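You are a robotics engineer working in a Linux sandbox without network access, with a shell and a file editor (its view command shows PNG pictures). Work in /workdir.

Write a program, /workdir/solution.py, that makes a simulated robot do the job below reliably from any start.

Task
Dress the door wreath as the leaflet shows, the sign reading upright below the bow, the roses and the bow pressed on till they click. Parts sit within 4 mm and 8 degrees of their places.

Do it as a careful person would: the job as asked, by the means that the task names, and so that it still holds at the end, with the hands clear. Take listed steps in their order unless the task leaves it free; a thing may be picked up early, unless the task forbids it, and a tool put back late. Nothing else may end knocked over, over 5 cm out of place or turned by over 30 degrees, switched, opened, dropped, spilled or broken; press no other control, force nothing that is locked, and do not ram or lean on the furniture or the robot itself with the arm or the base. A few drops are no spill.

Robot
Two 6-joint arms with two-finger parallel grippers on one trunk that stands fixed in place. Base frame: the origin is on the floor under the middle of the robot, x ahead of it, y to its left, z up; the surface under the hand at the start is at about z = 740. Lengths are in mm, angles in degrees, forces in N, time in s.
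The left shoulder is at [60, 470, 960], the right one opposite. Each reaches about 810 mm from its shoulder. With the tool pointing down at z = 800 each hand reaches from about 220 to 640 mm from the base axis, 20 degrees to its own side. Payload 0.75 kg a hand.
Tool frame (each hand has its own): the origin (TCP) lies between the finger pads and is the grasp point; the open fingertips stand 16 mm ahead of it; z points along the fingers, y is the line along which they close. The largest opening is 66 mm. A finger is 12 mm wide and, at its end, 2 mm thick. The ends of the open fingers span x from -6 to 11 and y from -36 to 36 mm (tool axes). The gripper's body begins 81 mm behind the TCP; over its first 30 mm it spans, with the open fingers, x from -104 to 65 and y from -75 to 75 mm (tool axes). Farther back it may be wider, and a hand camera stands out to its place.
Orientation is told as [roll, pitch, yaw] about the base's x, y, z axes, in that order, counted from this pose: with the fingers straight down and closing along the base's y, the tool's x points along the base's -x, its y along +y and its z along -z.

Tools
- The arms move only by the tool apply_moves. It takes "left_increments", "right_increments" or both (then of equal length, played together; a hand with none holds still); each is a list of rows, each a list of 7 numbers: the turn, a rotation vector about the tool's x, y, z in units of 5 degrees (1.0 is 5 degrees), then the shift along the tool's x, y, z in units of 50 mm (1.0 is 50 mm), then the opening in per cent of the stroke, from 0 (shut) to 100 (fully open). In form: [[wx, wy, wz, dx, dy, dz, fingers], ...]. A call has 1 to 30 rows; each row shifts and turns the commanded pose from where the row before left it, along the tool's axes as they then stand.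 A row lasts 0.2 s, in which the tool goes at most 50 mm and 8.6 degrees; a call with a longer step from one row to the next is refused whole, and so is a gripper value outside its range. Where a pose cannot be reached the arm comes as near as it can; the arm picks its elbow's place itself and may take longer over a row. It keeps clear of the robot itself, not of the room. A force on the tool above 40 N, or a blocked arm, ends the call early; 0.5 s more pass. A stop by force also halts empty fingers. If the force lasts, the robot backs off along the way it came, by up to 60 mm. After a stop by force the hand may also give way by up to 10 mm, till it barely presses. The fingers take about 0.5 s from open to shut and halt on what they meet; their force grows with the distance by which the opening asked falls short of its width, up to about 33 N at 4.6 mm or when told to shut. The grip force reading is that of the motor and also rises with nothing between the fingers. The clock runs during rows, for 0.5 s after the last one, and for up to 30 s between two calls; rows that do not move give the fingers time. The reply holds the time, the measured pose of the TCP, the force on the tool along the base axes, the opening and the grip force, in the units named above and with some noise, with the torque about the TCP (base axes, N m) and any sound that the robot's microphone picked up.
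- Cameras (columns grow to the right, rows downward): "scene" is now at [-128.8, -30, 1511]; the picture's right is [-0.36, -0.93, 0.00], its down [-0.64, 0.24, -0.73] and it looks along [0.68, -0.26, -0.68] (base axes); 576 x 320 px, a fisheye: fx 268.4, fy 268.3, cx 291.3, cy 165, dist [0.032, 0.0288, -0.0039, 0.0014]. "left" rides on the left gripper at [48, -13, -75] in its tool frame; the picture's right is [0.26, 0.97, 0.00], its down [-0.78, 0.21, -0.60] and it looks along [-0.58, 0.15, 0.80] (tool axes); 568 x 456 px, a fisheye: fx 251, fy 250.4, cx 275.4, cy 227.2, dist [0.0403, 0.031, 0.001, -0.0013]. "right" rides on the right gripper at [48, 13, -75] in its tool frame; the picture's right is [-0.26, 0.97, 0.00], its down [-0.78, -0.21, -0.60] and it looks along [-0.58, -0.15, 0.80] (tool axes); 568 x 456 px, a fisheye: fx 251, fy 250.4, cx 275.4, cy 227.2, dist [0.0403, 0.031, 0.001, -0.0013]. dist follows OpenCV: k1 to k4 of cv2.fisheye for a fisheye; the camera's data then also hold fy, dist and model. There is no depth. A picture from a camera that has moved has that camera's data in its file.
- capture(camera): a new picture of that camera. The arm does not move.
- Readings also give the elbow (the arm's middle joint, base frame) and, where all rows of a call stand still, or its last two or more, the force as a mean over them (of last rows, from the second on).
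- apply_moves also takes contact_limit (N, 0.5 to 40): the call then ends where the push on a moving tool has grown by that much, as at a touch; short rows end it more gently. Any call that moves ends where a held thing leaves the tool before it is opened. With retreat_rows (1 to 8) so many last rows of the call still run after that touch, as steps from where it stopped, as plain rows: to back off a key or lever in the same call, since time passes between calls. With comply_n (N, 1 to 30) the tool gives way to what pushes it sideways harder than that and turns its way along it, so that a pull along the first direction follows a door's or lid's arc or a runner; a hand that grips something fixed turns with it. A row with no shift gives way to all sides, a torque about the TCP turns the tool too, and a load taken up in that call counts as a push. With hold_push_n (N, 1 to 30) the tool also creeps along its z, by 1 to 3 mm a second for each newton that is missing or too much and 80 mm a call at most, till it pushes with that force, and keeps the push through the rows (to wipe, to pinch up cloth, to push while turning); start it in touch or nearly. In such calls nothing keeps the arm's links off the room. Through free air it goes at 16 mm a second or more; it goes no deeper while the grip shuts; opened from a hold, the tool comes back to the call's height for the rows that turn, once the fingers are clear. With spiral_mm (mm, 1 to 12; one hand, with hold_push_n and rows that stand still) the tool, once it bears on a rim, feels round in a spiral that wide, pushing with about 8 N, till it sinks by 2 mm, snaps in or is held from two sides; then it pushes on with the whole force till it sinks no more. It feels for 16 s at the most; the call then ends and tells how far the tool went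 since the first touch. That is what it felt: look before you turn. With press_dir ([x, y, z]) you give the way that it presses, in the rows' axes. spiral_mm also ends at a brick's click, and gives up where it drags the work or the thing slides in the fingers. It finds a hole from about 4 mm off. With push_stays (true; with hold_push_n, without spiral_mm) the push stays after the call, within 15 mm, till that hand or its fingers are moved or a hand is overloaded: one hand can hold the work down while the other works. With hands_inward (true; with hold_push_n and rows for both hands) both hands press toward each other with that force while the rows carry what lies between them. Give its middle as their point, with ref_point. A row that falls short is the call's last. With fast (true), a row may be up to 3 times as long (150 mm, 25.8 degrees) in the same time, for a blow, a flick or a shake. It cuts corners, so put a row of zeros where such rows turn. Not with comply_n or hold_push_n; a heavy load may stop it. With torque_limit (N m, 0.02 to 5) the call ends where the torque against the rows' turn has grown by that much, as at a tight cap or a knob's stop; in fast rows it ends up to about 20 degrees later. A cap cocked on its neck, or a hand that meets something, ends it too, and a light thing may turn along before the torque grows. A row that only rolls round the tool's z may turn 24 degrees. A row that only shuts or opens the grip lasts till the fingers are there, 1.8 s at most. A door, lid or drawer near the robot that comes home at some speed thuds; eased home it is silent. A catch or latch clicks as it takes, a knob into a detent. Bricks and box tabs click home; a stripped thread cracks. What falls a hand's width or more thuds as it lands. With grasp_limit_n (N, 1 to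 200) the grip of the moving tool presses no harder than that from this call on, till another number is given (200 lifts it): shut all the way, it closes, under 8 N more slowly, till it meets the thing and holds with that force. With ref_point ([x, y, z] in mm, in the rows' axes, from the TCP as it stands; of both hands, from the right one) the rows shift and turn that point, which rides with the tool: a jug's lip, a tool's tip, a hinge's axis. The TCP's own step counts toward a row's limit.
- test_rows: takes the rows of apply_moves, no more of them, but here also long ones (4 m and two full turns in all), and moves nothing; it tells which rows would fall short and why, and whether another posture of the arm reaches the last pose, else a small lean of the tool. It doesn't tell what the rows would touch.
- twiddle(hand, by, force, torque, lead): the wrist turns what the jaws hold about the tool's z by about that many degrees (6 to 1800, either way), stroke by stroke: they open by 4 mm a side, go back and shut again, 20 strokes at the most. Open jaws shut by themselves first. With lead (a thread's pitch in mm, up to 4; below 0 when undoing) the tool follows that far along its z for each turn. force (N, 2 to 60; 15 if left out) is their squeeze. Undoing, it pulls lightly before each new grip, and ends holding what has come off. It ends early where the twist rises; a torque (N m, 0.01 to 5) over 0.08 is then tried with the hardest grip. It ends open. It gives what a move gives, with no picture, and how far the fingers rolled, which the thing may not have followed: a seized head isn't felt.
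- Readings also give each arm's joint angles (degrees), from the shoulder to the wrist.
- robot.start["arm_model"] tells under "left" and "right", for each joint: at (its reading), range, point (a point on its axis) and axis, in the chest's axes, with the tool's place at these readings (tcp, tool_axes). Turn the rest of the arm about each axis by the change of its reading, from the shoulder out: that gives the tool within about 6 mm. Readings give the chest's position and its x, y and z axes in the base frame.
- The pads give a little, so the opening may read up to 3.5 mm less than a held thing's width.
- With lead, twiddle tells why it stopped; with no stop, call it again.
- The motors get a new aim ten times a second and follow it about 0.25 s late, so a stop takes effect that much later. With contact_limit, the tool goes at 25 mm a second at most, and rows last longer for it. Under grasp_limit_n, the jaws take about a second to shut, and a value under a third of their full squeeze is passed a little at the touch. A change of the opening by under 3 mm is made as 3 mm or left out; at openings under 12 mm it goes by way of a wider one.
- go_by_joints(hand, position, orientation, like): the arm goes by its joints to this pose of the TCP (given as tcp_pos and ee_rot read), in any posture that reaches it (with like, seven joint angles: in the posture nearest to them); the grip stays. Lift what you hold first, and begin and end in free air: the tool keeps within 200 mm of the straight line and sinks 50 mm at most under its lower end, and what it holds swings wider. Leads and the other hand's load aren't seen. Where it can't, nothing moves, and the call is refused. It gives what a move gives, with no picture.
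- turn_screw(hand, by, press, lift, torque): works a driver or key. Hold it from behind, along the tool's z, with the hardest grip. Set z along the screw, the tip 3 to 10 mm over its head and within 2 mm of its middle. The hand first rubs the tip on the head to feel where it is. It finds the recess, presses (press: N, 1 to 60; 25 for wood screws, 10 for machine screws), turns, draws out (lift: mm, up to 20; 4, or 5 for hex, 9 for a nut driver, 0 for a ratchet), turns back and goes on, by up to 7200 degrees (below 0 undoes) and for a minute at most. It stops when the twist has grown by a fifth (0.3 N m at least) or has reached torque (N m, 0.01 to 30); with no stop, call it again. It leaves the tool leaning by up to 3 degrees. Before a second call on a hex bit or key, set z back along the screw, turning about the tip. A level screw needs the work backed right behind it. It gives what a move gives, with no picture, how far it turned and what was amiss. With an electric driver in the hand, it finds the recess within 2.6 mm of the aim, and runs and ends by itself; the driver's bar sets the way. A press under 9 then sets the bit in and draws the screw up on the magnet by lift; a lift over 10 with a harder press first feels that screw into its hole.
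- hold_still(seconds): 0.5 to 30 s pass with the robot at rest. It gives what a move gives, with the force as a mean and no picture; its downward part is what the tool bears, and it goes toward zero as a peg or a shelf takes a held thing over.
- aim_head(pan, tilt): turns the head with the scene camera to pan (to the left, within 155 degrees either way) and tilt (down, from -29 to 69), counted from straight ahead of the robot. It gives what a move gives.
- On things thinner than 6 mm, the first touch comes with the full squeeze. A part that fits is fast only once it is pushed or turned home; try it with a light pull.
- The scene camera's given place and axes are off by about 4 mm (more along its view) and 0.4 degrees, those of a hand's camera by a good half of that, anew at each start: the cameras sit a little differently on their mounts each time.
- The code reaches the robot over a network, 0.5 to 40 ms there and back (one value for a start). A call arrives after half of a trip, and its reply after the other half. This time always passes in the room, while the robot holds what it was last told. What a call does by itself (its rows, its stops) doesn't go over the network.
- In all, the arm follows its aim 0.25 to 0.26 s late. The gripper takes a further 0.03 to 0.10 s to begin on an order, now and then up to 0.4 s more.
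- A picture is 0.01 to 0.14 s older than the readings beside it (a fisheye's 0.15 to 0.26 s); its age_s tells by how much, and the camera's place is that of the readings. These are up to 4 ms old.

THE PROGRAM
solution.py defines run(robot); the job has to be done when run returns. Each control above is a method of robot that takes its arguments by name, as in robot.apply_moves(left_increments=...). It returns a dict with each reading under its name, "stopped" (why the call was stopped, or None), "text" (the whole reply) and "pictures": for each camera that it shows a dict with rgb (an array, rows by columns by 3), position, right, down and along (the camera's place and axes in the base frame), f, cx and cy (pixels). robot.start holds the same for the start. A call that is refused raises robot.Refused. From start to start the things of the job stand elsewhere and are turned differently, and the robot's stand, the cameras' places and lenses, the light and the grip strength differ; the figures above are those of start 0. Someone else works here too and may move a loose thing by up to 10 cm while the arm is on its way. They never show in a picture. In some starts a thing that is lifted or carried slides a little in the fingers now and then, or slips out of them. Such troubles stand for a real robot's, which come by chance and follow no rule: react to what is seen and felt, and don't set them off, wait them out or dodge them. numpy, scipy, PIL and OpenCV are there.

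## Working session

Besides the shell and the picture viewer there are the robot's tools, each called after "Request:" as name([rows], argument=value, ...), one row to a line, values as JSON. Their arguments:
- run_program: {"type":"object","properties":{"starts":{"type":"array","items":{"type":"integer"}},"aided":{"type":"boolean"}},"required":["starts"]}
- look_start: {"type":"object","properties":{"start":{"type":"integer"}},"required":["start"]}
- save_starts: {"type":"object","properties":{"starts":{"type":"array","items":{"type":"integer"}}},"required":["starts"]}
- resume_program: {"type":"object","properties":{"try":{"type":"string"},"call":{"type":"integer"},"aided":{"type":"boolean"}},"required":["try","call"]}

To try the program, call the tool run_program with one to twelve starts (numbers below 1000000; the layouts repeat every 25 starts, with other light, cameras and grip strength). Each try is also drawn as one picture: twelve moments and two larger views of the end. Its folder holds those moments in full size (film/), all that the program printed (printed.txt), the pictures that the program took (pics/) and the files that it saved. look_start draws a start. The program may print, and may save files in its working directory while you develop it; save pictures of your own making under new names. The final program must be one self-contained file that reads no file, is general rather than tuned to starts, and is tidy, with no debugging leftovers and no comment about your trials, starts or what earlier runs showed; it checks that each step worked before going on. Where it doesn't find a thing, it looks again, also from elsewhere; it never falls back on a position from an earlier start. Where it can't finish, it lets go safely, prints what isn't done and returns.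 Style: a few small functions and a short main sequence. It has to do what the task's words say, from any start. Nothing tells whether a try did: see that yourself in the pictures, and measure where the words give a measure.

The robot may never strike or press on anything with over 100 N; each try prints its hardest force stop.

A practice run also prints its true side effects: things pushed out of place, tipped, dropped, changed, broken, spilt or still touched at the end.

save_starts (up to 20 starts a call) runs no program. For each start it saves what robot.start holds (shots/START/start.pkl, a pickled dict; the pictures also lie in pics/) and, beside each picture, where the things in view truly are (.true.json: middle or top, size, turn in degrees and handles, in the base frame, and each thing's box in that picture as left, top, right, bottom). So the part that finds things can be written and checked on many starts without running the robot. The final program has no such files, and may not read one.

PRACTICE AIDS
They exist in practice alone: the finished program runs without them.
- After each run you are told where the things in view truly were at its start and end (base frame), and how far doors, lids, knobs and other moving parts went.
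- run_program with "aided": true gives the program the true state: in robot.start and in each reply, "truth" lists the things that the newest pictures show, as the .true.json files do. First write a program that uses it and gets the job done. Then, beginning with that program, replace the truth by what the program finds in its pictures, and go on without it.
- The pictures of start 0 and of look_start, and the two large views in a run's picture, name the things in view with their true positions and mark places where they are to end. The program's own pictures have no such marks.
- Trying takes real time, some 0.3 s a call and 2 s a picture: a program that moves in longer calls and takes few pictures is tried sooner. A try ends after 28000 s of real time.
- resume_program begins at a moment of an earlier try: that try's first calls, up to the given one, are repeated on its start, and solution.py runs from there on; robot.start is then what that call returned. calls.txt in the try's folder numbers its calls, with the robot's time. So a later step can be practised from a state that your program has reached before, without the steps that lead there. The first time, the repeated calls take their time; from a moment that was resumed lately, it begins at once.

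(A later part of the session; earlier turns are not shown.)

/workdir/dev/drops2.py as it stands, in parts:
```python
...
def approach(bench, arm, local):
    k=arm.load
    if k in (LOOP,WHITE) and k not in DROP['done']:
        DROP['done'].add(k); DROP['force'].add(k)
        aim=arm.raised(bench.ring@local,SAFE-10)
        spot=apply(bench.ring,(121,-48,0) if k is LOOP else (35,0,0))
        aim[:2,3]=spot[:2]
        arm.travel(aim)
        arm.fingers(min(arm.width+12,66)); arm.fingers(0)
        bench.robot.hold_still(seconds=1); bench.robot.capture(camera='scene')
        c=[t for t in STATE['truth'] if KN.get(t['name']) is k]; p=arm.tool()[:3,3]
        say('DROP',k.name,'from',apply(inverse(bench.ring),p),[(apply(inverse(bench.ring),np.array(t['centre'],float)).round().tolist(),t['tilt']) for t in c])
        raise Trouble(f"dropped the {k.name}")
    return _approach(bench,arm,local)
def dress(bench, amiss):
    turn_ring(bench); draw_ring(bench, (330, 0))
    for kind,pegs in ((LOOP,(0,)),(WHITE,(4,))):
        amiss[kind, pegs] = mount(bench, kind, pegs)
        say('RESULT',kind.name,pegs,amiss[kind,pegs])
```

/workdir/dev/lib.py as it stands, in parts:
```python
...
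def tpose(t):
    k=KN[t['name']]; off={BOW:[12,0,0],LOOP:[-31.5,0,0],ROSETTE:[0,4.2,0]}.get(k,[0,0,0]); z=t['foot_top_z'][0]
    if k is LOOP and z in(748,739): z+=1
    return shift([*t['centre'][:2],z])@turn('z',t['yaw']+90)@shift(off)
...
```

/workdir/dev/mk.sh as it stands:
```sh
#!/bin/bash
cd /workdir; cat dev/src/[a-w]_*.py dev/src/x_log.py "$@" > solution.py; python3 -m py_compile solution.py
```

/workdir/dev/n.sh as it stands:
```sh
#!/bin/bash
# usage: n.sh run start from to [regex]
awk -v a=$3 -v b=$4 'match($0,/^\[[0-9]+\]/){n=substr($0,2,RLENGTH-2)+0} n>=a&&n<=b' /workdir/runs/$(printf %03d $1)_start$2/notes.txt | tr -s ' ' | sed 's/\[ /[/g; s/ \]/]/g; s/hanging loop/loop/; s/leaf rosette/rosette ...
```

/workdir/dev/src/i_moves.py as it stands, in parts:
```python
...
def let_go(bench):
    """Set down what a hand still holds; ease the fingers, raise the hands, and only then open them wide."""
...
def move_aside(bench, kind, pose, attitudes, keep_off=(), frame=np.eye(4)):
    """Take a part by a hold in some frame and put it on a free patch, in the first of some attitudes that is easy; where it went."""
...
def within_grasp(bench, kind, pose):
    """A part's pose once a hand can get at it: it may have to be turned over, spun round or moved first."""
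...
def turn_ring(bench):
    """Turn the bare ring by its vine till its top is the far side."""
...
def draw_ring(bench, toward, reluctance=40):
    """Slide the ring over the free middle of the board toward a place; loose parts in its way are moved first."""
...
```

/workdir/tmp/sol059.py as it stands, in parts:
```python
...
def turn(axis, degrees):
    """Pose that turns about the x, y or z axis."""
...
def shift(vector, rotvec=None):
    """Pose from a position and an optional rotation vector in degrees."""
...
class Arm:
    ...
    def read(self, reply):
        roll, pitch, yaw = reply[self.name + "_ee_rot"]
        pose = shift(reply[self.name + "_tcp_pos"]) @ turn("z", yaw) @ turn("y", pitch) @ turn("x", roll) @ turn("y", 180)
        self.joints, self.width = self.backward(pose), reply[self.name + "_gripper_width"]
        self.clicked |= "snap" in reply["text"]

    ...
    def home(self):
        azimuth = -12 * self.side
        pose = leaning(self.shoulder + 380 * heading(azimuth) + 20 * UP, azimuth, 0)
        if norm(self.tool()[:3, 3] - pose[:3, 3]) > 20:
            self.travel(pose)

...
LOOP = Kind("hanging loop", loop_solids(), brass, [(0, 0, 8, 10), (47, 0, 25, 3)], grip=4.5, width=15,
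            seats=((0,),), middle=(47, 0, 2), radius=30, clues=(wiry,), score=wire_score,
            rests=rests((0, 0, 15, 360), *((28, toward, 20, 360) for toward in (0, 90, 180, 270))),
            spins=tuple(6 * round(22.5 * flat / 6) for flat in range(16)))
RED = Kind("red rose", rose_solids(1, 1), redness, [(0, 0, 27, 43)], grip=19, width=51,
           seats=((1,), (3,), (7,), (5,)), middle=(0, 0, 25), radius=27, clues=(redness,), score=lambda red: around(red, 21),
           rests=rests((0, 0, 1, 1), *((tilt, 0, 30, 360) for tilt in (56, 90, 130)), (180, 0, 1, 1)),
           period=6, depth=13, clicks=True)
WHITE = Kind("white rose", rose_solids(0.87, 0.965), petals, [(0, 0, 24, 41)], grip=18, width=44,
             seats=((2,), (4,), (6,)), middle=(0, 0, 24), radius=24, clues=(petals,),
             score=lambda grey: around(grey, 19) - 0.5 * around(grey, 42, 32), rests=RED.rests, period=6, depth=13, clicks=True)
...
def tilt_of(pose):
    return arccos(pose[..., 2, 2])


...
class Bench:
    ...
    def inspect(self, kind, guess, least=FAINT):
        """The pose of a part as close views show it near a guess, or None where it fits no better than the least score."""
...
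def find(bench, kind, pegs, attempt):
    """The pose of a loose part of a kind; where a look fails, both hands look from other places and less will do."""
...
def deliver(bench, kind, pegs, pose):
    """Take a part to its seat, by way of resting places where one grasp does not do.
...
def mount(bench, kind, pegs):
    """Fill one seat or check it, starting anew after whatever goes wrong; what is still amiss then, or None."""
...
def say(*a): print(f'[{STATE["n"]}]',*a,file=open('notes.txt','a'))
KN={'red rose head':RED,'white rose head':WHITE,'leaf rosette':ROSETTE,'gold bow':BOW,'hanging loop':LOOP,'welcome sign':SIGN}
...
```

```bash
cd /workdir && python3 - <<'E'
s=open('dev/drops2.py').read()
s=s.replace("if k in (LOOP,WHITE) and","if k is LOOP and").replace("DROP['force'].add(k)","pass")
s=s[:s.index('def dress')]+'''def dress(bench, amiss):
    turn_ring(bench); draw_ring(bench, (330, 0))
    say('RESULT loop',mount(bench, LOOP, (0,)))
    kind=(RED,WHITE)[int(abs(bench.arms[0].errors[0])*1e6)%2]
    try:
        pose=find(bench,kind,(4,),0)
        pose=bench.inspect(kind,move_aside(bench,kind,pose,[turn('y',112),turn('y',102)]))
        DROP['force'].add(kind)
        if kind is WHITE: deliver(bench,kind,(4,),pose); say('RESULT white done')
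        else: pose=within_grasp(bench,kind,pose); say('RESULT red',tilt_of(pose))
    except Trouble as trouble:
        say('RESULT',kind.name,trouble); let_go(bench)
def report(amiss): pass
'''
open('dev/drops2.py','w').write(s)
E
dev/mk.sh dev/drops2.py
```

```text
(no output)
```

Request:
run_program(starts=[138,147,115,149,131,136], aided=true)

```text
start 138: the program ran to its end; ended at 679 s after 445 calls; force stops 0; side effects: none; picture: runs/060_start138/film.png
truly, at the start (base frame, mm): vine ring middle [490.0, -20.0, 772.0], turned -90.0 degrees; leaf rosette middle [668.0, 348.0, 754.0], turned 98.0 degrees; leaf rosette middle [642.0, 173.0, 754.0], turned -139.0 degrees; leaf rosette middle [490.0, 345.0, 754.0], turned 176.0 degrees; leaf rosette middle [504.0, 194.0, 754.0], turned -15.0 degrees; welcome sign middle [380.0, 245.0, 761.0], turned -90.0 degrees; hanging loop middle [612.0, -220.0, 754.0], turned -90.0 degrees; red rose head middle [365.0, -210.0, 771.0], turned -90.0 degrees; red rose head middle [424.0, -294.0, 771.0], turned -120.0 degrees; red rose head middle [354.0, -440.0, 759.0], turned -173.0 degrees; red rose head middle [559.0, -517.0, 762.0], turned -171.0 degrees; white rose head middle [516.0, -291.0, 769.0], turned -86.0 degrees; white rose head middle [450.0, -210.0, 769.0], turned -90.0 degrees; white rose head middle [447.0, -380.0, 769.0], turned -90.0 degrees; gold bow middle [633.0, -332.0, 763.0], turned -167.0 degrees; wreath board middle [495.0, -20.0, 749.0], turned -90.0 degrees
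truly, at the end (base frame, mm): vine ring middle [427.0, -22.0, 772.0], turned -87.0 degrees; leaf rosette middle [668.0, 348.0, 754.0], turned 98.0 degrees; leaf rosette middle [642.0, 173.0, 754.0], turned -139.0 degrees; leaf rosette middle [490.0, 345.0, 754.0], turned 176.0 degrees; leaf rosette middle [504.0, 194.0, 754.0], turned -15.0 degrees; welcome sign middle [380.0, 245.0, 761.0], turned -90.0 degrees; hanging loop middle [559.0, -17.0, 777.0], turned -89.0 degrees; red rose head middle [365.0, -210.0, 771.0], turned -90.0 degrees; red rose head middle [424.0, -295.0, 771.0], turned -118.0 degrees; red rose head middle [354.0, -440.0, 759.0], turned -173.0 degrees; red rose head middle [559.0, -517.0, 762.0], turned -171.0 degrees; white rose head middle [516.0, -291.0, 769.0], turned -86.0 degrees; white rose head middle [450.0, -210.0, 769.0], turned -90.0 degrees; white rose head middle [447.0, -380.0, 769.0], turned -90.0 degrees; gold bow middle [633.0, -332.0, 763.0], turned -167.0 degrees; folded pink t-shirt middle [495.0, 525.0, 771.0], turned -89.0 degrees
221 dropped the hanging loop
250 something is in the way of the right hand

start 147: the program ran to its end; ended at 796 s after 522 calls; force stops 0; side effects: none; picture: runs/060_start147/film.png
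truly, at the start (base frame, mm): vine ring middle [490.0, 30.0, 772.0], turned -90.0 degrees; leaf rosette middle [724.0, 384.0, 745.0], turned -134.0 degrees; leaf rosette middle [646.0, 230.0, 754.0], turned 14.0 degrees; leaf rosette middle [481.0, 395.0, 754.0], turned -168.0 degrees; leaf rosette middle [528.0, 245.0, 754.0], turned -3.0 degrees; welcome sign middle [380.0, 295.0, 761.0], turned -90.0 degrees; hanging loop middle [597.0, -184.0, 754.0], turned 37.0 degrees; red rose head middle [365.0, -160.0, 771.0], turned -90.0 degrees; red rose head middle [445.0, -272.0, 771.0], turned 129.0 degrees; red rose head middle [313.0, -411.0, 762.0], turned 18.0 degrees; red rose head middle [570.0, -389.0, 760.0], turned -57.0 degrees; white rose head middle [296.0, -231.0, 758.0], turned 83.0 degrees; white rose head middle [502.0, -150.0, 769.0], turned -150.0 degrees; white rose head middle [449.0, -418.0, 760.0], turned -78.0 degrees; gold bow middle [684.0, -319.0, 764.0], turned -102.0 degrees; wreath board middle [495.0, 30.0, 749.0], turned -90.0 degrees
truly, at the end (base frame, mm): vine ring middle [429.0, 34.0, 772.0], turned -90.0 degrees; leaf rosette middle [724.0, 384.0, 745.0], turned -134.0 degrees; leaf rosette middle [646.0, 230.0, 754.0], turned 14.0 degrees; leaf rosette middle [481.0, 395.0, 754.0], turned -168.0 degrees; leaf rosette middle [528.0, 245.0, 754.0], turned -3.0 degrees; welcome sign middle [380.0, 295.0, 761.0], turned -90.0 degrees; hanging loop middle [560.0, 31.0, 777.0], turned -93.0 degrees; red rose head middle [400.0, -195.0, 768.0], turned -84.0 degrees; red rose head middle [445.0, -272.0, 771.0], turned 129.0 degrees; red rose head middle [313.0, -411.0, 762.0], turned 18.0 degrees; red rose head middle [570.0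, -389.0, 760.0], turned -58.0 degrees; white rose head middle [297.0, -231.0, 757.0], turned 83.0 degrees; white rose head middle [502.0, -150.0, 769.0], turned -150.0 degrees; white rose head middle [449.0, -418.0, 760.0], turned -78.0 degrees; gold bow middle [684.0, -319.0, 764.0], turned -102.0 degrees; folded pink t-shirt middle [495.0, 575.0, 771.0], turned -89.0 degrees
267 dropped the hanging loop
300 something is in the way of the left hand
337 the hanging loop is out of reach

start 115: the program ran to its end; ended at 852 s after 552 calls; force stops 0; side effects: none; picture: runs/060_start115/film.png
truly, at the start (base frame, mm): vine ring middle [490.0, 80.0, 772.0], turned -90.0 degrees; leaf rosette middle [664.0, 445.0, 754.0], turned -23.0 degrees; leaf rosette middle [617.0, 291.0, 754.0], turned -65.0 degrees; leaf rosette middle [522.0, 437.0, 754.0], turned 82.0 degrees; leaf rosette middle [504.0, 294.0, 754.0], turned -15.0 degrees; welcome sign middle [380.0, 345.0, 761.0], turned -90.0 degrees; hanging loop middle [600.0, -115.0, 754.0], turned -118.0 degrees; red rose head middle [346.0, -96.0, 771.0], turned 113.0 degrees; red rose head middle [456.0, -187.0, 771.0], turned 121.0 degrees; red rose head middle [585.0, -381.0, 762.0], turned -70.0 degrees; red rose head middle [351.0, -178.0, 771.0], turned -11.0 degrees; white rose head middle [297.0, -256.0, 758.0], turned -135.0 degrees; white rose head middle [450.0, -110.0, 769.0], turned -90.0 degrees; white rose head middle [399.0, -374.0, 760.0], turned -3.0 degrees; gold bow middle [748.0, -226.0, 754.0], turned -145.0 degrees; wreath board middle [495.0, 80.0, 749.0], turned -90.0 degrees
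truly, at the end (base frame, mm): vine ring middle [426.0, 39.0, 772.0], turned -85.0 degrees; leaf rosette middle [664.0, 445.0, 754.0], turned -23.0 degrees; leaf rosette middle [617.0, 291.0, 754.0], turned -65.0 degrees; leaf rosette middle [522.0, 437.0, 754.0], turned 82.0 degrees; leaf rosette middle [504.0, 294.0, 754.0], turned -15.0 degrees; welcome sign middle [380.0, 345.0, 761.0], turned -90.0 degrees; hanging loop middle [557.0, 49.0, 777.0], turned -87.0 degrees; red rose head middle [346.0, -96.0, 771.0], turned 113.0 degrees; red rose head middle [457.0, -187.0, 771.0], turned 117.0 degrees; red rose head middle [585.0, -381.0, 762.0], turned -70.0 degrees; red rose head middle [351.0, -178.0, 771.0], turned -11.0 degrees; white rose head middle [297.0, -256.0, 758.0], turned -135.0 degrees; white rose head middle [490.0, -245.0, 766.0], turned -119.0 degrees; white rose head middle [399.0, -374.0, 760.0], turned -3.0 degrees; gold bow middle [748.0, -226.0, 754.0], turned -145.0 degrees; folded pink t-shirt middle [495.0, 625.0, 771.0], turned -89.0 degrees
246 dropped the hanging loop
275 something is in the way of the left hand

start 149: the program ran to its end; ended at 694 s after 448 calls; force stops 0; side effects: none; picture: runs/060_start149/film.png
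truly, at the start (base frame, mm): vine ring middle [490.0, 30.0, 772.0], turned -90.0 degrees; leaf rosette middle [676.0, 329.0, 754.0], turned 127.0 degrees; leaf rosette middle [613.0, 212.0, 754.0], turned -96.0 degrees; leaf rosette middle [503.0, 362.0, 754.0], turned -40.0 degrees; leaf rosette middle [504.0, 244.0, 754.0], turned -15.0 degrees; welcome sign middle [380.0, 295.0, 761.0], turned -90.0 degrees; hanging loop middle [612.0, -170.0, 754.0], turned -90.0 degrees; red rose head middle [365.0, -160.0, 771.0], turned -90.0 degrees; red rose head middle [417.0, -263.0, 771.0], turned -90.0 degrees; red rose head middle [315.0, -434.0, 762.0], turned -137.0 degrees; red rose head middle [443.0, -423.0, 762.0], turned -76.0 degrees; white rose head middle [320.0, -91.0, 769.0], turned 168.0 degrees; white rose head middle [511.0, -170.0, 769.0], turned 151.0 degrees; white rose head middle [490.0, -325.0, 769.0], turned 161.0 degrees; gold bow middle [641.0, -376.0, 764.0], turned 173.0 degrees; wreath board middle [495.0, 30.0, 749.0], turned -90.0 degrees
truly, at the end (base frame, mm): vine ring middle [423.0, 32.0, 772.0], turned -90.0 degrees; leaf rosette middle [676.0, 329.0, 754.0], turned 127.0 degrees; leaf rosette middle [613.0, 212.0, 754.0], turned -96.0 degrees; leaf rosette middle [503.0, 362.0, 754.0], turned -40.0 degrees; leaf rosette middle [504.0, 244.0, 754.0], turned -15.0 degrees; welcome sign middle [380.0, 295.0, 761.0], turned -90.0 degrees; hanging loop middle [555.0, 32.0, 777.0], turned -89.0 degrees; red rose head middle [365.0, -160.0, 771.0], turned -87.0 degrees; red rose head middle [417.0, -263.0, 771.0], turned -90.0 degrees; red rose head middle [315.0, -434.0, 762.0], turned -137.0 degrees; red rose head middle [443.0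, -423.0, 762.0], turned -76.0 degrees; white rose head middle [320.0, -91.0, 769.0], turned 168.0 degrees; white rose head middle [511.0, -170.0, 769.0], turned 151.0 degrees; white rose head middle [490.0, -325.0, 769.0], turned 161.0 degrees; gold bow middle [641.0, -376.0, 764.0], turned 173.0 degrees; folded pink t-shirt middle [495.0, 575.0, 771.0], turned -89.0 degrees
226 dropped the hanging loop
260 something is in the way of the left hand

start 131: the program ran to its end; ended at 823 s after 555 calls; force stops 0; side effects: none; picture: runs/060_start131/film.png
truly, at the start (base frame, mm): vine ring middle [440.0, 80.0, 772.0], turned -90.0 degrees; leaf rosette middle [565.0, 411.0, 754.0], turned -90.0 degrees; leaf rosette middle [591.0, 298.0, 754.0], turned 119.0 degrees; leaf rosette middle [453.0, 412.0, 754.0], turned -40.0 degrees; leaf rosette middle [454.0, 294.0, 754.0], turned -15.0 degrees; welcome sign middle [330.0, 345.0, 761.0], turned -90.0 degrees; hanging loop middle [562.0, -120.0, 754.0], turned -90.0 degrees; red rose head middle [619.0, -24.0, 771.0], turned 59.0 degrees; red rose head middle [400.0, -195.0, 771.0], turned -90.0 degrees; red rose head middle [301.0, -263.0, 771.0], turned 124.0 degrees; red rose head middle [541.0, -340.0, 759.0], turned -6.0 degrees; white rose head middle [286.0, -398.0, 760.0], turned 97.0 degrees; white rose head middle [463.0, -117.0, 769.0], turned 155.0 degrees; white rose head middle [395.0, -366.0, 760.0], turned -16.0 degrees; gold bow middle [667.0, -282.0, 754.0], turned -167.0 degrees; wreath board middle [445.0, 80.0, 749.0], turned -90.0 degrees
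truly, at the end (base frame, mm): vine ring middle [373.0, 25.0, 772.0], turned -87.0 degrees; leaf rosette middle [565.0, 411.0, 754.0], turned -90.0 degrees; leaf rosette middle [591.0, 298.0, 754.0], turned 119.0 degrees; leaf rosette middle [453.0, 412.0, 754.0], turned -40.0 degrees; leaf rosette middle [454.0, 294.0, 754.0], turned -15.0 degrees; welcome sign middle [330.0, 345.0, 761.0], turned -90.0 degrees; hanging loop middle [504.0, 32.0, 777.0], turned -87.0 degrees; red rose head middle [619.0, -24.0, 771.0], turned 59.0 degrees; red rose head middle [400.0, -195.0, 771.0], turned -90.0 degrees; red rose head middle [301.0, -263.0, 771.0], turned 124.0 degrees; red rose head middle [541.0, -340.0, 759.0], turned -6.0 degrees; white rose head middle [286.0, -398.0, 760.0], turned 97.0 degrees; white rose head middle [527.0, -244.0, 769.0], turned 121.0 degrees; white rose head middle [395.0, -366.0, 760.0], turned -16.0 degrees; gold bow middle [667.0, -282.0, 754.0], turned -167.0 degrees; folded pink t-shirt middle [445.0, 625.0, 771.0], turned -89.0 degrees
240 dropped the hanging loop
274 something is in the way of the left hand

start 136: the program ran to its end; ended at 630 s after 415 calls; force stops 0; side effects: none; picture: runs/060_start136/film.png
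truly, at the start (base frame, mm): vine ring middle [448.0, -31.0, 772.0], turned -89.0 degrees; leaf rosette middle [629.0, 233.0, 754.0], turned -149.0 degrees; leaf rosette middle [644.0, 74.0, 754.0], turned 40.0 degrees; leaf rosette middle [481.0, 344.0, 754.0], turned 70.0 degrees; leaf rosette middle [504.0, 194.0, 754.0], turned -15.0 degrees; welcome sign middle [380.0, 245.0, 761.0], turned -90.0 degrees; hanging loop middle [612.0, -220.0, 754.0], turned -90.0 degrees; red rose head middle [386.0, -208.0, 771.0], turned -177.0 degrees; red rose head middle [410.0, -471.0, 762.0], turned 15.0 degrees; red rose head middle [295.0, -411.0, 759.0], turned 160.0 degrees; red rose head middle [573.0, -489.0, 762.0], turned -12.0 degrees; white rose head middle [456.0, -284.0, 769.0], turned -130.0 degrees; white rose head middle [473.0, -209.0, 769.0], turned 93.0 degrees; white rose head middle [471.0, -372.0, 769.0], turned -90.0 degrees; gold bow middle [764.0, -366.0, 754.0], turned 23.0 degrees; wreath board middle [495.0, -20.0, 749.0], turned -90.0 degrees
truly, at the end (base frame, mm): vine ring middle [423.0, -6.0, 772.0], turned -89.0 degrees; leaf rosette middle [629.0, 233.0, 754.0], turned -149.0 degrees; leaf rosette middle [644.0, 74.0, 754.0], turned 40.0 degrees; leaf rosette middle [481.0, 344.0, 754.0], turned 70.0 degrees; leaf rosette middle [504.0, 194.0, 754.0], turned -15.0 degrees; welcome sign middle [380.0, 245.0, 761.0], turned -90.0 degrees; hanging loop middle [555.0, -3.0, 777.0], turned -88.0 degrees; red rose head middle [386.0, -208.0, 771.0], turned -177.0 degrees; red rose head middle [410.0, -471.0, 762.0], turned 15.0 degrees; red rose head middle [295.0, -411.0, 759.0], turned 160.0 degrees; red rose head middle [573.0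, -489.0, 762.0], turned -12.0 degrees; white rose head middle [467.0, -301.0, 766.0], turned -141.0 degrees; white rose head middle [475.0, -209.0, 769.0], turned 96.0 degrees; white rose head middle [471.0, -372.0, 769.0], turned -90.0 degrees; gold bow middle [764.0, -366.0, 754.0], turned 23.0 degrees; folded pink t-shirt middle [495.0, 526.0, 771.0], turned -89.0 degrees
217 dropped the hanging loop
247 something is in the way of the right hand
```

```bash
cd /workdir; cp old/solution_057.py solution.py; for s in 138 147 115 149 131 136; do echo == $s; W=150 dev/n.sh 60 $s 215 900 "DROP|FORCED|within|push|TROUBLE|RESULT|inspect|ease|plan (white|red)|grab (white|red)|set down|goal" | tail -17; done
```

```text
== 138
[221] DROP loop from [120.2 -50.1 106.5] [([157.0, -51.0, -21.0], 1)]
[221] TROUBLE dropped the loop
[241] inspect loop 0.43 [544.1 -65.4 748.4] 2 -1 parterr [-5.4 2.6 0.4] T 1 yaw -1 #13
[241] within grasp 8.14 [16]
[249] ease 1 [6.7 0 8.8] [13.1 0.8 19.3]
[250] TROUBLE something is in the way of the right hand
[290] inspect loop 0.45 [543.9 -65.4 748.9] 0 -1 parterr [-5.6 2.6 0.9] T 1 yaw -1 #18
[290] within grasp 11.47 [0]
[290] push right 8 -3.52 [16.8 -68 0] 35.0
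[317] inspect loop 0.52 [563.4 -102.4 749] 2 -16 parterr [-5.2 2.4 1] T 1 yaw -1 #21
[332] goal 0 2.4
[392] RESULT loop None
[424] inspect white rose 0.48 [444.9 -207.3 749.5] 0 1 parterr [-5.1 2.7 0.5] T 0 yaw 1 #37
[424] plan white rose 48 None inf
[424] plan white rose 96 right 9.5
[436] ease 3 [-0.6 5 2.2] [1.8 19.1 11.9]
[437] RESULT white rose something is in the way of the right hand
== 147
[337] inspect loop 0.47 [552.9 -16.9 751.9] 1 1 parterr [-1.6 2.5 3.9] T 1 yaw 2 #22
[337] within grasp inf [0]
[337] push right 0 -32.0 0 0
[337] TROUBLE the loop is out of reach
[374] inspect loop 0.46 [552.8 -17.6 752.5] 2 1 parterr [-1.7 1.8 4.5] T 1 yaw 2 #26
[374] within grasp 5.46 [0]
[374] push right 8 -5.27 [47.8 -51.2 0] 45.0
[397] inspect loop 0.58 [584.3 -29.4 751.4] 1 -14 parterr [-1.3 4.5 3.4] T 1 yaw 1 #29
[412] goal 0 2.4
[447] RESULT loop None
[479] inspect red rose 0.67 [365.8 -157.2 749.4] 0 3 parterr [0.8 2.8 0.4] T 0 yaw 3 #40
[479] plan red rose 48 None inf
[479] plan red rose 96 right 4.4
[490] grab red rose 52.1 [-0.4 0.6 -0.3] [63.1 54.4 73.7 -42.1 91.9 136.9]
[493] goal 88 1.9
[520] inspect red rose 0.6 [393.6 -177.1 753.7] 47 -72 parterr [-6.4 17.9 25.7] T 50 yaw 0 #44
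[520] RESULT red 47.334614091397974
== 115
[275] TROUBLE something is in the way of the left hand
[312] inspect loop 0.49 [548.6 10.6 751.2] 3 1 parterr [-2.9 8.1 3.2] T 1 yaw 0 #20
[312] within grasp 12.21 [0]
[312] push right 8 -6.43 [19.7 -67.2 0] 45.0
[338] inspect loop 0.57 [566.9 -24.9 750.5] 3 -12 parterr [-2.3 9.6 2.5] T 1 yaw 0 #23
[354] goal 0 2.8
[387] RESULT loop None
[419] inspect white rose 0.52 [449.6 -102.4 751.4] 0 0 parterr [-0.4 7.6 2.4] T 0 yaw 0 #34
[419] plan white rose 48 None inf
[419] plan white rose 96 right 6.1
[429] grab white rose 45.1 [-1.7 1.9 0.9] [27 52.7 72.5 48.3 68.3 66.5]
[432] goal 92 2.6
[460] inspect white rose 0.42 [376.1 -208.3 750.6] 44 -36 parterr [-6.9 16.7 19.6] T 56 yaw 0 #38
[460] plan white rose 1 right 1.2
[471] grab white rose 44.1 [0.7 1.2 -1.5] [26.7 33.5 102.6 22.5 51.6 51.6]
[474] goal 0 0.4
[532] RESULT white rose the white rose would not go onto its peg
== 149
[226] DROP loop from [120.6 -50.4 108.7] [([157.0, -44.0, -20.0], 1)]
[226] TROUBLE dropped the loop
[244] inspect loop 0.5 [544.4 -17.7 750] 3 -1 parterr [-3.1 -2.8 2] T 1 yaw 1 #13
[244] within grasp 7.89 [16]
[259] ease 1 [4.7 -4.2 8.3] [8 -7.8 17.9]
[260] TROUBLE something is in the way of the left hand
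[295] inspect loop 0.51 [544.9 -16.1 747.9] 2 -3 parterr [-2.7 -1.2 -0.1] T 1 yaw -1 #18
[295] within grasp 11.18 [0]
[295] push right 8 -4.74 [48.8 -50.2 0] 40.0
[320] inspect loop 0.57 [584.8 -39.6 747.8] 2 -15 parterr [-2.9 -1.3 -0.2] T 1 yaw 1 #21
[335] goal 0 3.0
[398] RESULT loop None
[426] inspect white rose 0.47 [317.9 -92 750.2] 0 0 parterr [-2.1 -1 1.2] T 0 yaw 0 #36
[426] plan white rose 48 right 14.8
[426] plan white rose 96 right 7.3
[439] ease 4 [-3.7 3.3 0.6] [-11.4 13.5 6.2]
[440] RESULT white rose something is in the way of the right hand
== 131
[274] TROUBLE something is in the way of the left hand
[315] inspect loop 0.46 [494.7 -12.9 748.7] 1 2 parterr [-3.8 2.2 0.7] T 1 yaw 0 #20
[315] within grasp 6.67 [0]
[315] push right 8 -3.57 [20.6 -66.9 0] 30.0
[347] inspect loop 0.54 [511 -52.7 748.5] 1 -5 parterr [-3.7 2 0.5] T 1 yaw 1 #23
[365] goal 0 1.5
[393] RESULT loop None
[425] inspect white rose 0.58 [459.4 -115.2 749.8] 0 2 parterr [-3.6 1.8 0.8] T 0 yaw 3 #34
[425] plan white rose 48 None inf
[425] plan white rose 96 right 5.6
[438] grab white rose 44.8 [-0.2 0.3 -0.2] [25 47.1 84.2 59.8 54.7 64.4]
[441] goal 86 2.4
[468] inspect white rose 0.51 [526.9 -127.4 752.7] 50 -76 parterr [-5.1 16.6 24.7] T 56 yaw -1 #38
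[468] plan white rose 1 right 1.6
[478] grab white rose 44.4 [0.6 1 -0.5] [24.5 50.2 70.2 31.7 53.9 97.2]
[481] goal 0 0.6
[534] RESULT white rose the white rose would not go onto its peg
== 136
[217] DROP loop from [121.8 -50.1 105.1] [([155.0, -54.0, -22.0], 1)]
[217] TROUBLE dropped the loop
[237] inspect loop 0.43 [545.3 -50.2 750.3] 2 1 parterr [-1.2 2.8 2.3] T 1 yaw 1 #13
[237] within grasp 5.9 [16]
[246] ease 1 [5.5 0.6 8.7] [10 2.1 18.7]
[247] TROUBLE something is in the way of the right hand
[285] inspect loop 0.46 [544.8 -50.5 749.7] 1 1 parterr [-1.7 2.5 1.7] T 1 yaw 1 #18
[285] within grasp 10.37 [0]
[285] push right 8 -3.82 [17.8 -67.7 0] 35.0
[310] inspect loop 0.54 [565.6 -88.9 749.6] 1 -13 parterr [-1.7 3 1.6] T 1 yaw 0 #21
[327] goal 0 1.8
[364] RESULT loop None
[396] inspect white rose 0.54 [473 -206.4 749.8] 0 4 parterr [0 2.6 0.8] T 0 yaw 1 #32
[396] plan white rose 48 None inf
[396] plan white rose 96 right 4.9
[406] ease 1 [7.5 -9.1 3.7] [15.2 -15.8 9.2]
[407] RESULT white rose something is in the way of the right hand
```

```bash
cd /workdir && W=150 dev/n.sh 60 115 460 560; W=150 dev/n.sh 60 131 468 540
```

```text
[460] inspect white rose 0.42 [376.1 -208.3 750.6] 44 -36 parterr [-6.9 16.7 19.6] T 56 yaw 0 #38
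[460] plan white rose 1 right 1.2
[467] last look white rose 0.41 [0.1 -0.4 -0] parterr [-6.8 16.3 19.6] T 56 yaw 0 #39
[471] grab white rose 44.1 [0.7 1.2 -1.5] [26.7 33.5 102.6 22.5 51.6 51.6]
[474] goal 0 0.4
[478] ring 0.47 [425.6 49 774.8] 3.1 [-0.3 -1.7 -0.9] ringerr [-3.4 6] 0.1 #40
[481] ring 0.49 [425.9 48.8 774.5] 3.2 [0.4 -0.2 -0.3] ringerr [-3.1 5.8] 0.2 #41
[484] hover [0.3 0.7 14.5] [57 41 75 21 47 -51] TRUE [1.9 -2.8 8.5] tilt 15 yaw 1
[485] sink 1.47
[485] seek False [-0.5 -0.4 1.5]
[486] press 13 False [-1.5 -1.6 -1.7]
[487] press 18 False [-1.7 -1.8 -1.8]
[488] press 23 False [-2.1 -1.9 -1.9]
[489] press 28 False [-2.5 -2.4 -1.8]
[495] ring 0.48 [425.4 49 774.5] 3.2 [-0.5 0.2 0] ringerr [-3.6 6] 0.2 #42
[499] ring 0.49 [425.7 48.9 774.1] 3.2 [0.3 -0.1 -0.4] ringerr [-3.3 5.9] 0.2 #43
[504] hover [-0.4 -0.4 14.4] [57 41 75 21 48 -51] TRUE [-0.1 -5.8 7.5] tilt 15 yaw 2
[505] sink 0.65
[505] seek False [-0.7 -0.7 0.6]
[506] press 13 False [-0.9 -0.3 -0]
[507] press 18 False [-1.1 -0 -0.1]
[508] press 23 False [-1.1 -0.1 -0.2]
[509] press 28 False [-1.4 -0.3 -0.1]
[515] ring 0.49 [425.5 49.4 774.6] 3.0 [-0.2 0.5 0.5] ringerr [-3.5 6.4] 1.0 #44
[519] ring 0.5 [425.7 49.3 774.2] 3.1 [0.2 -0.1 -0.4] ringerr [-3.3 6.3] 1.1 #45
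[520] settle 0 [1.9 3.3 3.5]
[524] hover [-0.5 0.1 13.8] [57 42 73 21 50 -51] TRUE [-0.1 -2.5 7.5] tilt 15 yaw -3
[525] sink 9.9
[526] >> [] stopped in row 3 (right hand): it sank and bears again, or is held from two sides; the commanded pose is now the measured one
[526] seek False [-0.4 2.4 3.8]
[527] press 13 False [-1 0.9 1.4]
[528] press 18 False [-2.2 -1.2 -1.5]
[529] press 23 False [-2.2 -1.3 -1.9]
[530] press 28 False [-2.1 -1.4 -2]
[532] RESULT white rose the white rose would not go onto its peg
[533] put back 2 [493.8 -250 749]
[552] real time 534.3170337677002 cpu 114.759988989 pictures 107
[468] inspect white rose 0.51 [526.9 -127.4 752.7] 50 -76 parterr [-5.1 16.6 24.7] T 56 yaw -1 #38
[468] plan white rose 1 right 1.6
[475] last look white rose 0.38 [0 -0.2 -0.3] parterr [-5.1 16.4 24.5] T 56 yaw -1 #39
[478] grab white rose 44.4 [0.6 1 -0.5] [24.5 50.2 70.2 31.7 53.9 97.2]
[481] goal 0 0.6
[486] ring 0.65 [370.2 27.6 775.1] 2.8 [0.5 -0.4 -0.4] ringerr [-3.8 0.6] 0.8 #40
[489] ring 0.69 [370.3 27.6 775.1] 2.8 [0.2 0 -0] ringerr [-3.7 0.6] 0.8 #41
[492] hover [0.4 0.3 13.6] [57 42 72 29 65 -88] TRUE [-0.1 -2.5 9.5] tilt 11 yaw 2
[493] sink 3.79
[493] seek False [0.2 3.2 3.8]
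[494] press 13 False [-0.2 2.9 -2.2]
[495] press 18 False [-0.1 3 -2.5]
[496] press 23 False [-0.1 3 -2.7]
[497] press 28 False [-0.1 3 -2.6]
[503] ring 0.64 [370.4 27.3 775.2] 3.2 [0.1 -0.3 0.1] ringerr [-3.6 0.3] 1.2 #42
[506] ring 0.67 [370.7 27.3 775.2] 3.2 [0.3 -0 -0.1] ringerr [-3.3 0.3] 1.2 #43
[510] hover [0.5 0.4 14.8] [57 41 75 30 63 -89] TRUE [1.9 -4.5 11.5] tilt 10 yaw 2
[511] sink -0.2
[511] seek False [-0.6 -2.4 -0.2]
[512] press 13 False [-0.2 -1.8 -0.9]
[513] press 18 False [-0.3 -1.8 -1]
[514] press 23 False [-0.2 -1.8 -1.2]
[515] press 28 False [-0.1 -1.9 -1.3]
[521] ring 0.64 [370.5 27.8 775.2] 2.8 [-0.1 0.5 0.1] ringerr [-3.5 0.8] 0.8 #44
[524] ring 0.68 [370.7 27.9 775.5] 2.9 [0.1 0.1 0.2] ringerr [-3.3 0.9] 0.9 #45
[526] hover [0.4 0.3 14.9] [57 41 73 29 63 -88] TRUE [-1.1 -0.5 12.5] tilt 10 yaw 2
[527] sink 8.82
[528] >> [] stopped in row 3 (right hand): it sank and bears again, or is held from two sides; the commanded pose is now the measured one
[528] seek False [0.1 0.2 2]
[529] press 13 False [-0.2 0 0]
[530] press 18 False [-0.5 -0.8 -2.7]
[531] press 23 False [-0.4 -0.7 -3]
[532] press 28 False [-0.3 -0.7 -3.1]
[534] RESULT white rose the white rose would not go onto its peg
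[535] put back 2 [530 -240.2 749]
```

```bash
cd /workdir && python3 - <<'E'
s=open('dev/drops2.py').read()
s=s[:s.index('def dress')]+'''def dress(bench, amiss):
    for arm in bench.arms: arm.home()
    bench.robot.aim_head(pan=-30,tilt=48); bench.robot.hold_still(seconds=.5); bench.robot.capture(camera='scene')
    c=[t for t in STATE['truth'] if KN.get(t['name']) in (RED,WHITE) and t['tilt']>35]
    t=max(c,key=lambda t:t['centre'][0]); kind=KN[t['name']]
    try:
        pose=bench.inspect(kind,shift(np.array(t['centre'],float)-kind.middle))
        pose=bench.inspect(kind,move_aside(bench,kind,pose,[turn('y',[165,150][i]) for i in range(2)]+[turn('y',138)]))
        DROP['force'].add(kind)
        pose=within_grasp(bench,kind,pose); say('RESULT',kind.name,tilt_of(pose))
    except Trouble as trouble:
        say('RESULT',kind.name,trouble); let_go(bench)
def report(amiss): pass
'''
open('dev/drops3.py','w').write(s)
E
dev/mk.sh dev/drops3.py
```

```text
(no output)
```

Request:
run_program(starts=[138,147,115,127,131,136], aided=true)

```text
start 138: the program ran to its end; ended at 292 s after 194 calls; force stops 0; side effects: none; picture: runs/061_start138/film.png
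truly, at the start (base frame, mm): vine ring middle [490.0, -20.0, 772.0], turned -90.0 degrees; leaf rosette middle [668.0, 348.0, 754.0], turned 98.0 degrees; leaf rosette middle [642.0, 173.0, 754.0], turned -139.0 degrees; leaf rosette middle [490.0, 345.0, 754.0], turned 176.0 degrees; leaf rosette middle [504.0, 194.0, 754.0], turned -15.0 degrees; welcome sign middle [380.0, 245.0, 761.0], turned -90.0 degrees; hanging loop middle [612.0, -220.0, 754.0], turned -90.0 degrees; red rose head middle [365.0, -210.0, 771.0], turned -90.0 degrees; red rose head middle [424.0, -294.0, 771.0], turned -120.0 degrees; red rose head middle [354.0, -440.0, 759.0], turned -173.0 degrees; red rose head middle [559.0, -517.0, 762.0], turned -171.0 degrees; white rose head middle [516.0, -291.0, 769.0], turned -86.0 degrees; white rose head middle [450.0, -210.0, 769.0], turned -90.0 degrees; white rose head middle [447.0, -380.0, 769.0], turned -90.0 degrees; gold bow middle [633.0, -332.0, 763.0], turned -167.0 degrees; wreath board middle [495.0, -20.0, 749.0], turned -90.0 degrees
truly, at the end (base frame, mm): vine ring middle [490.0, -20.0, 772.0], turned -90.0 degrees; leaf rosette middle [668.0, 348.0, 754.0], turned 98.0 degrees; leaf rosette middle [642.0, 173.0, 754.0], turned -139.0 degrees; leaf rosette middle [490.0, 345.0, 754.0], turned 176.0 degrees; leaf rosette middle [504.0, 194.0, 754.0], turned -15.0 degrees; welcome sign middle [380.0, 245.0, 761.0], turned -90.0 degrees; hanging loop middle [612.0, -220.0, 754.0], turned -90.0 degrees; red rose head middle [365.0, -210.0, 771.0], turned -90.0 degrees; red rose head middle [424.0, -294.0, 771.0], turned -120.0 degrees; red rose head middle [401.0, -352.0, 780.0], turned -134.0 degrees; red rose head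 middle [559.0, -517.0, 762.0], turned -171.0 degrees; white rose head middle [516.0, -291.0, 769.0], turned -86.0 degrees; white rose head middle [450.0, -210.0, 769.0], turned -90.0 degrees; white rose head middle [447.0, -380.0, 769.0], turned -90.0 degrees; gold bow middle [633.0, -332.0, 763.0], turned -167.0 degrees; folded pink t-shirt middle [495.0, 525.0, 771.0], turned -89.0 degrees

start 147: the program ran to its end; ended at 348 s after 232 calls; force stops 0; side effects: none; picture: runs/061_start147/film.png
truly, at the start (base frame, mm): vine ring middle [490.0, 30.0, 772.0], turned -90.0 degrees; leaf rosette middle [724.0, 384.0, 745.0], turned -134.0 degrees; leaf rosette middle [646.0, 230.0, 754.0], turned 14.0 degrees; leaf rosette middle [481.0, 395.0, 754.0], turned -168.0 degrees; leaf rosette middle [528.0, 245.0, 754.0], turned -3.0 degrees; welcome sign middle [380.0, 295.0, 761.0], turned -90.0 degrees; hanging loop middle [597.0, -184.0, 754.0], turned 37.0 degrees; red rose head middle [365.0, -160.0, 771.0], turned -90.0 degrees; red rose head middle [445.0, -272.0, 771.0], turned 129.0 degrees; red rose head middle [313.0, -411.0, 762.0], turned 18.0 degrees; red rose head middle [570.0, -389.0, 760.0], turned -57.0 degrees; white rose head middle [296.0, -231.0, 758.0], turned 83.0 degrees; white rose head middle [502.0, -150.0, 769.0], turned -150.0 degrees; white rose head middle [449.0, -418.0, 760.0], turned -78.0 degrees; gold bow middle [684.0, -319.0, 764.0], turned -102.0 degrees; wreath board middle [495.0, 30.0, 749.0], turned -90.0 degrees
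truly, at the end (base frame, mm): vine ring middle [490.0, 30.0, 772.0], turned -90.0 degrees; leaf rosette middle [724.0, 384.0, 745.0], turned -134.0 degrees; leaf rosette middle [646.0, 230.0, 754.0], turned 14.0 degrees; leaf rosette middle [481.0, 395.0, 754.0], turned -168.0 degrees; leaf rosette middle [528.0, 245.0, 754.0], turned -3.0 degrees; welcome sign middle [380.0, 295.0, 761.0], turned -90.0 degrees; hanging loop middle [597.0, -184.0, 754.0], turned 37.0 degrees; red rose head middle [365.0, -160.0, 771.0], turned -90.0 degrees; red rose head middle [445.0, -272.0, 771.0], turned 130.0 degrees; red rose head middle [313.0, -411.0, 762.0], turned 18.0 degrees; red rose head middle [499.0, -331.0, 768.0], turned -43.0 degrees; white rose head middle [296.0, -231.0, 758.0], turned 83.0 degrees; white rose head middle [502.0, -150.0, 769.0], turned -150.0 degrees; white rose head middle [449.0, -418.0, 760.0], turned -78.0 degrees; gold bow middle [684.0, -319.0, 764.0], turned -102.0 degrees; folded pink t-shirt middle [495.0, 575.0, 771.0], turned -89.0 degrees

start 115: the program ran to its end; ended at 373 s after 227 calls; force stops 0; side effects: none; picture: runs/061_start115/film.png
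truly, at the start (base frame, mm): vine ring middle [490.0, 80.0, 772.0], turned -90.0 degrees; leaf rosette middle [664.0, 445.0, 754.0], turned -23.0 degrees; leaf rosette middle [617.0, 291.0, 754.0], turned -65.0 degrees; leaf rosette middle [522.0, 437.0, 754.0], turned 82.0 degrees; leaf rosette middle [504.0, 294.0, 754.0], turned -15.0 degrees; welcome sign middle [380.0, 345.0, 761.0], turned -90.0 degrees; hanging loop middle [600.0, -115.0, 754.0], turned -118.0 degrees; red rose head middle [346.0, -96.0, 771.0], turned 113.0 degrees; red rose head middle [456.0, -187.0, 771.0], turned 121.0 degrees; red rose head middle [585.0, -381.0, 762.0], turned -70.0 degrees; red rose head middle [351.0, -178.0, 771.0], turned -11.0 degrees; white rose head middle [297.0, -256.0, 758.0], turned -135.0 degrees; white rose head middle [450.0, -110.0, 769.0], turned -90.0 degrees; white rose head middle [399.0, -374.0, 760.0], turned -3.0 degrees; gold bow middle [748.0, -226.0, 754.0], turned -145.0 degrees; wreath board middle [495.0, 80.0, 749.0], turned -90.0 degrees
truly, at the end (base frame, mm): vine ring middle [490.0, 80.0, 772.0], turned -90.0 degrees; leaf rosette middle [664.0, 445.0, 754.0], turned -23.0 degrees; leaf rosette middle [617.0, 291.0, 754.0], turned -65.0 degrees; leaf rosette middle [522.0, 437.0, 754.0], turned 82.0 degrees; leaf rosette middle [504.0, 294.0, 754.0], turned -15.0 degrees; welcome sign middle [380.0, 345.0, 761.0], turned -90.0 degrees; hanging loop middle [600.0, -115.0, 754.0], turned -118.0 degrees; red rose head middle [346.0, -96.0, 771.0], turned 113.0 degrees; red rose head middle [456.0, -187.0, 771.0], turned 121.0 degrees; red rose head middle [585.0, -381.0, 762.0], turned -70.0 degrees; red rose head middle [351.0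, -178.0, 771.0], turned -11.0 degrees; white rose head middle [527.0, -159.0, 766.0], turned 132.0 degrees; white rose head middle [450.0, -110.0, 769.0], turned -90.0 degrees; white rose head middle [399.0, -374.0, 760.0], turned -3.0 degrees; gold bow middle [748.0, -226.0, 754.0], turned -145.0 degrees; folded pink t-shirt middle [495.0, 625.0, 771.0], turned -89.0 degrees

start 127: the program ran to its end; ended at 357 s after 229 calls; force stops 0; side effects: none; picture: runs/061_start127/film.png
truly, at the start (base frame, mm): vine ring middle [490.0, -70.0, 772.0], turned -90.0 degrees; leaf rosette middle [632.0, 299.0, 754.0], turned 100.0 degrees; leaf rosette middle [617.0, 142.0, 754.0], turned -65.0 degrees; leaf rosette middle [502.0, 277.0, 754.0], turned -80.0 degrees; leaf rosette middle [504.0, 144.0, 754.0], turned -15.0 degrees; welcome sign middle [380.0, 195.0, 761.0], turned -90.0 degrees; hanging loop middle [612.0, -270.0, 754.0], turned -90.0 degrees; red rose head middle [365.0, -260.0, 771.0], turned -90.0 degrees; red rose head middle [450.0, -345.0, 771.0], turned -90.0 degrees; red rose head middle [322.0, -420.0, 771.0], turned -157.0 degrees; red rose head middle [566.0, -489.0, 759.0], turned 4.0 degrees; white rose head middle [534.0, -396.0, 769.0], turned 34.0 degrees; white rose head middle [463.0, -243.0, 769.0], turned -37.0 degrees; white rose head middle [393.0, -518.0, 760.0], turned -7.0 degrees; gold bow middle [724.0, -299.0, 754.0], turned 73.0 degrees; wreath board middle [495.0, -70.0, 749.0], turned -90.0 degrees
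truly, at the end (base frame, mm): vine ring middle [490.0, -70.0, 772.0], turned -90.0 degrees; leaf rosette middle [632.0, 299.0, 754.0], turned 100.0 degrees; leaf rosette middle [617.0, 142.0, 754.0], turned -65.0 degrees; leaf rosette middle [502.0, 277.0, 754.0], turned -80.0 degrees; leaf rosette middle [504.0, 144.0, 754.0], turned -15.0 degrees; welcome sign middle [380.0, 195.0, 761.0], turned -90.0 degrees; hanging loop middle [612.0, -270.0, 754.0], turned -90.0 degrees; red rose head middle [365.0, -260.0, 771.0], turned -90.0 degrees; red rose head middle [450.0, -345.0, 771.0], turned -90.0 degrees; red rose head middle [322.0, -420.0, 771.0], turned -157.0 degrees; red rose head middle [406.0, -205.0, 768.0], turned 167.0 degrees; white rose head middle [534.0, -396.0, 769.0], turned 34.0 degrees; white rose head middle [463.0, -243.0, 769.0], turned -37.0 degrees; white rose head middle [393.0, -518.0, 760.0], turned -7.0 degrees; gold bow middle [724.0, -299.0, 754.0], turned 73.0 degrees; folded pink t-shirt middle [495.0, 476.0, 771.0], turned -89.0 degrees

start 131: the program ran to its end; ended at 341 s after 222 calls; force stops 0; side effects: none; picture: runs/061_start131/film.png
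truly, at the start (base frame, mm): vine ring middle [440.0, 80.0, 772.0], turned -90.0 degrees; leaf rosette middle [565.0, 411.0, 754.0], turned -90.0 degrees; leaf rosette middle [591.0, 298.0, 754.0], turned 119.0 degrees; leaf rosette middle [453.0, 412.0, 754.0], turned -40.0 degrees; leaf rosette middle [454.0, 294.0, 754.0], turned -15.0 degrees; welcome sign middle [330.0, 345.0, 761.0], turned -90.0 degrees; hanging loop middle [562.0, -120.0, 754.0], turned -90.0 degrees; red rose head middle [619.0, -24.0, 771.0], turned 59.0 degrees; red rose head middle [400.0, -195.0, 771.0], turned -90.0 degrees; red rose head middle [301.0, -263.0, 771.0], turned 124.0 degrees; red rose head middle [541.0, -340.0, 759.0], turned -6.0 degrees; white rose head middle [286.0, -398.0, 760.0], turned 97.0 degrees; white rose head middle [463.0, -117.0, 769.0], turned 155.0 degrees; white rose head middle [395.0, -366.0, 760.0], turned -16.0 degrees; gold bow middle [667.0, -282.0, 754.0], turned -167.0 degrees; wreath board middle [445.0, 80.0, 749.0], turned -90.0 degrees
truly, at the end (base frame, mm): vine ring middle [440.0, 80.0, 772.0], turned -90.0 degrees; leaf rosette middle [565.0, 411.0, 754.0], turned -90.0 degrees; leaf rosette middle [591.0, 298.0, 754.0], turned 119.0 degrees; leaf rosette middle [453.0, 412.0, 754.0], turned -40.0 degrees; leaf rosette middle [454.0, 294.0, 754.0], turned -15.0 degrees; welcome sign middle [330.0, 345.0, 761.0], turned -90.0 degrees; hanging loop middle [562.0, -120.0, 754.0], turned -90.0 degrees; red rose head middle [619.0, -24.0, 771.0], turned 59.0 degrees; red rose head middle [400.0, -195.0, 771.0], turned -90.0 degrees; red rose head middle [301.0, -263.0, 771.0], turned 124.0 degrees; red rose head middle [454.0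, -259.0, 768.0], turned -148.0 degrees; white rose head middle [286.0, -398.0, 760.0], turned 97.0 degrees; white rose head middle [463.0, -117.0, 769.0], turned 155.0 degrees; white rose head middle [395.0, -366.0, 760.0], turned -16.0 degrees; gold bow middle [667.0, -282.0, 754.0], turned -167.0 degrees; folded pink t-shirt middle [445.0, 625.0, 771.0], turned -89.0 degrees

start 136: the program ran to its end; ended at 365 s after 234 calls; force stops 0; side effects: none; picture: runs/061_start136/film.png
truly, at the start (base frame, mm): vine ring middle [448.0, -31.0, 772.0], turned -89.0 degrees; leaf rosette middle [629.0, 233.0, 754.0], turned -149.0 degrees; leaf rosette middle [644.0, 74.0, 754.0], turned 40.0 degrees; leaf rosette middle [481.0, 344.0, 754.0], turned 70.0 degrees; leaf rosette middle [504.0, 194.0, 754.0], turned -15.0 degrees; welcome sign middle [380.0, 245.0, 761.0], turned -90.0 degrees; hanging loop middle [612.0, -220.0, 754.0], turned -90.0 degrees; red rose head middle [386.0, -208.0, 771.0], turned -177.0 degrees; red rose head middle [410.0, -471.0, 762.0], turned 15.0 degrees; red rose head middle [295.0, -411.0, 759.0], turned 160.0 degrees; red rose head middle [573.0, -489.0, 762.0], turned -12.0 degrees; white rose head middle [456.0, -284.0, 769.0], turned -130.0 degrees; white rose head middle [473.0, -209.0, 769.0], turned 93.0 degrees; white rose head middle [471.0, -372.0, 769.0], turned -90.0 degrees; gold bow middle [764.0, -366.0, 754.0], turned 23.0 degrees; wreath board middle [495.0, -20.0, 749.0], turned -90.0 degrees
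truly, at the end (base frame, mm): vine ring middle [448.0, -31.0, 772.0], turned -89.0 degrees; leaf rosette middle [629.0, 233.0, 754.0], turned -149.0 degrees; leaf rosette middle [644.0, 74.0, 754.0], turned 40.0 degrees; leaf rosette middle [481.0, 344.0, 754.0], turned 70.0 degrees; leaf rosette middle [504.0, 194.0, 754.0], turned -15.0 degrees; welcome sign middle [380.0, 245.0, 761.0], turned -90.0 degrees; hanging loop middle [612.0, -220.0, 754.0], turned -90.0 degrees; red rose head middle [386.0, -208.0, 771.0], turned -177.0 degrees; red rose head middle [410.0, -471.0, 762.0], turned 15.0 degrees; red rose head middle [564.0, -176.0, 768.0], turned 31.0 degrees; red rose head middle [573.0, -489.0, 762.0], turned -12.0 degrees; white rose head middle [456.0, -284.0, 769.0], turned -130.0 degrees; white rose head middle [473.0, -209.0, 769.0], turned 93.0 degrees; white rose head middle [471.0, -372.0, 769.0], turned -90.0 degrees; gold bow middle [764.0, -366.0, 754.0], turned 23.0 degrees; folded pink t-shirt middle [495.0, 526.0, 771.0], turned -89.0 degrees
```

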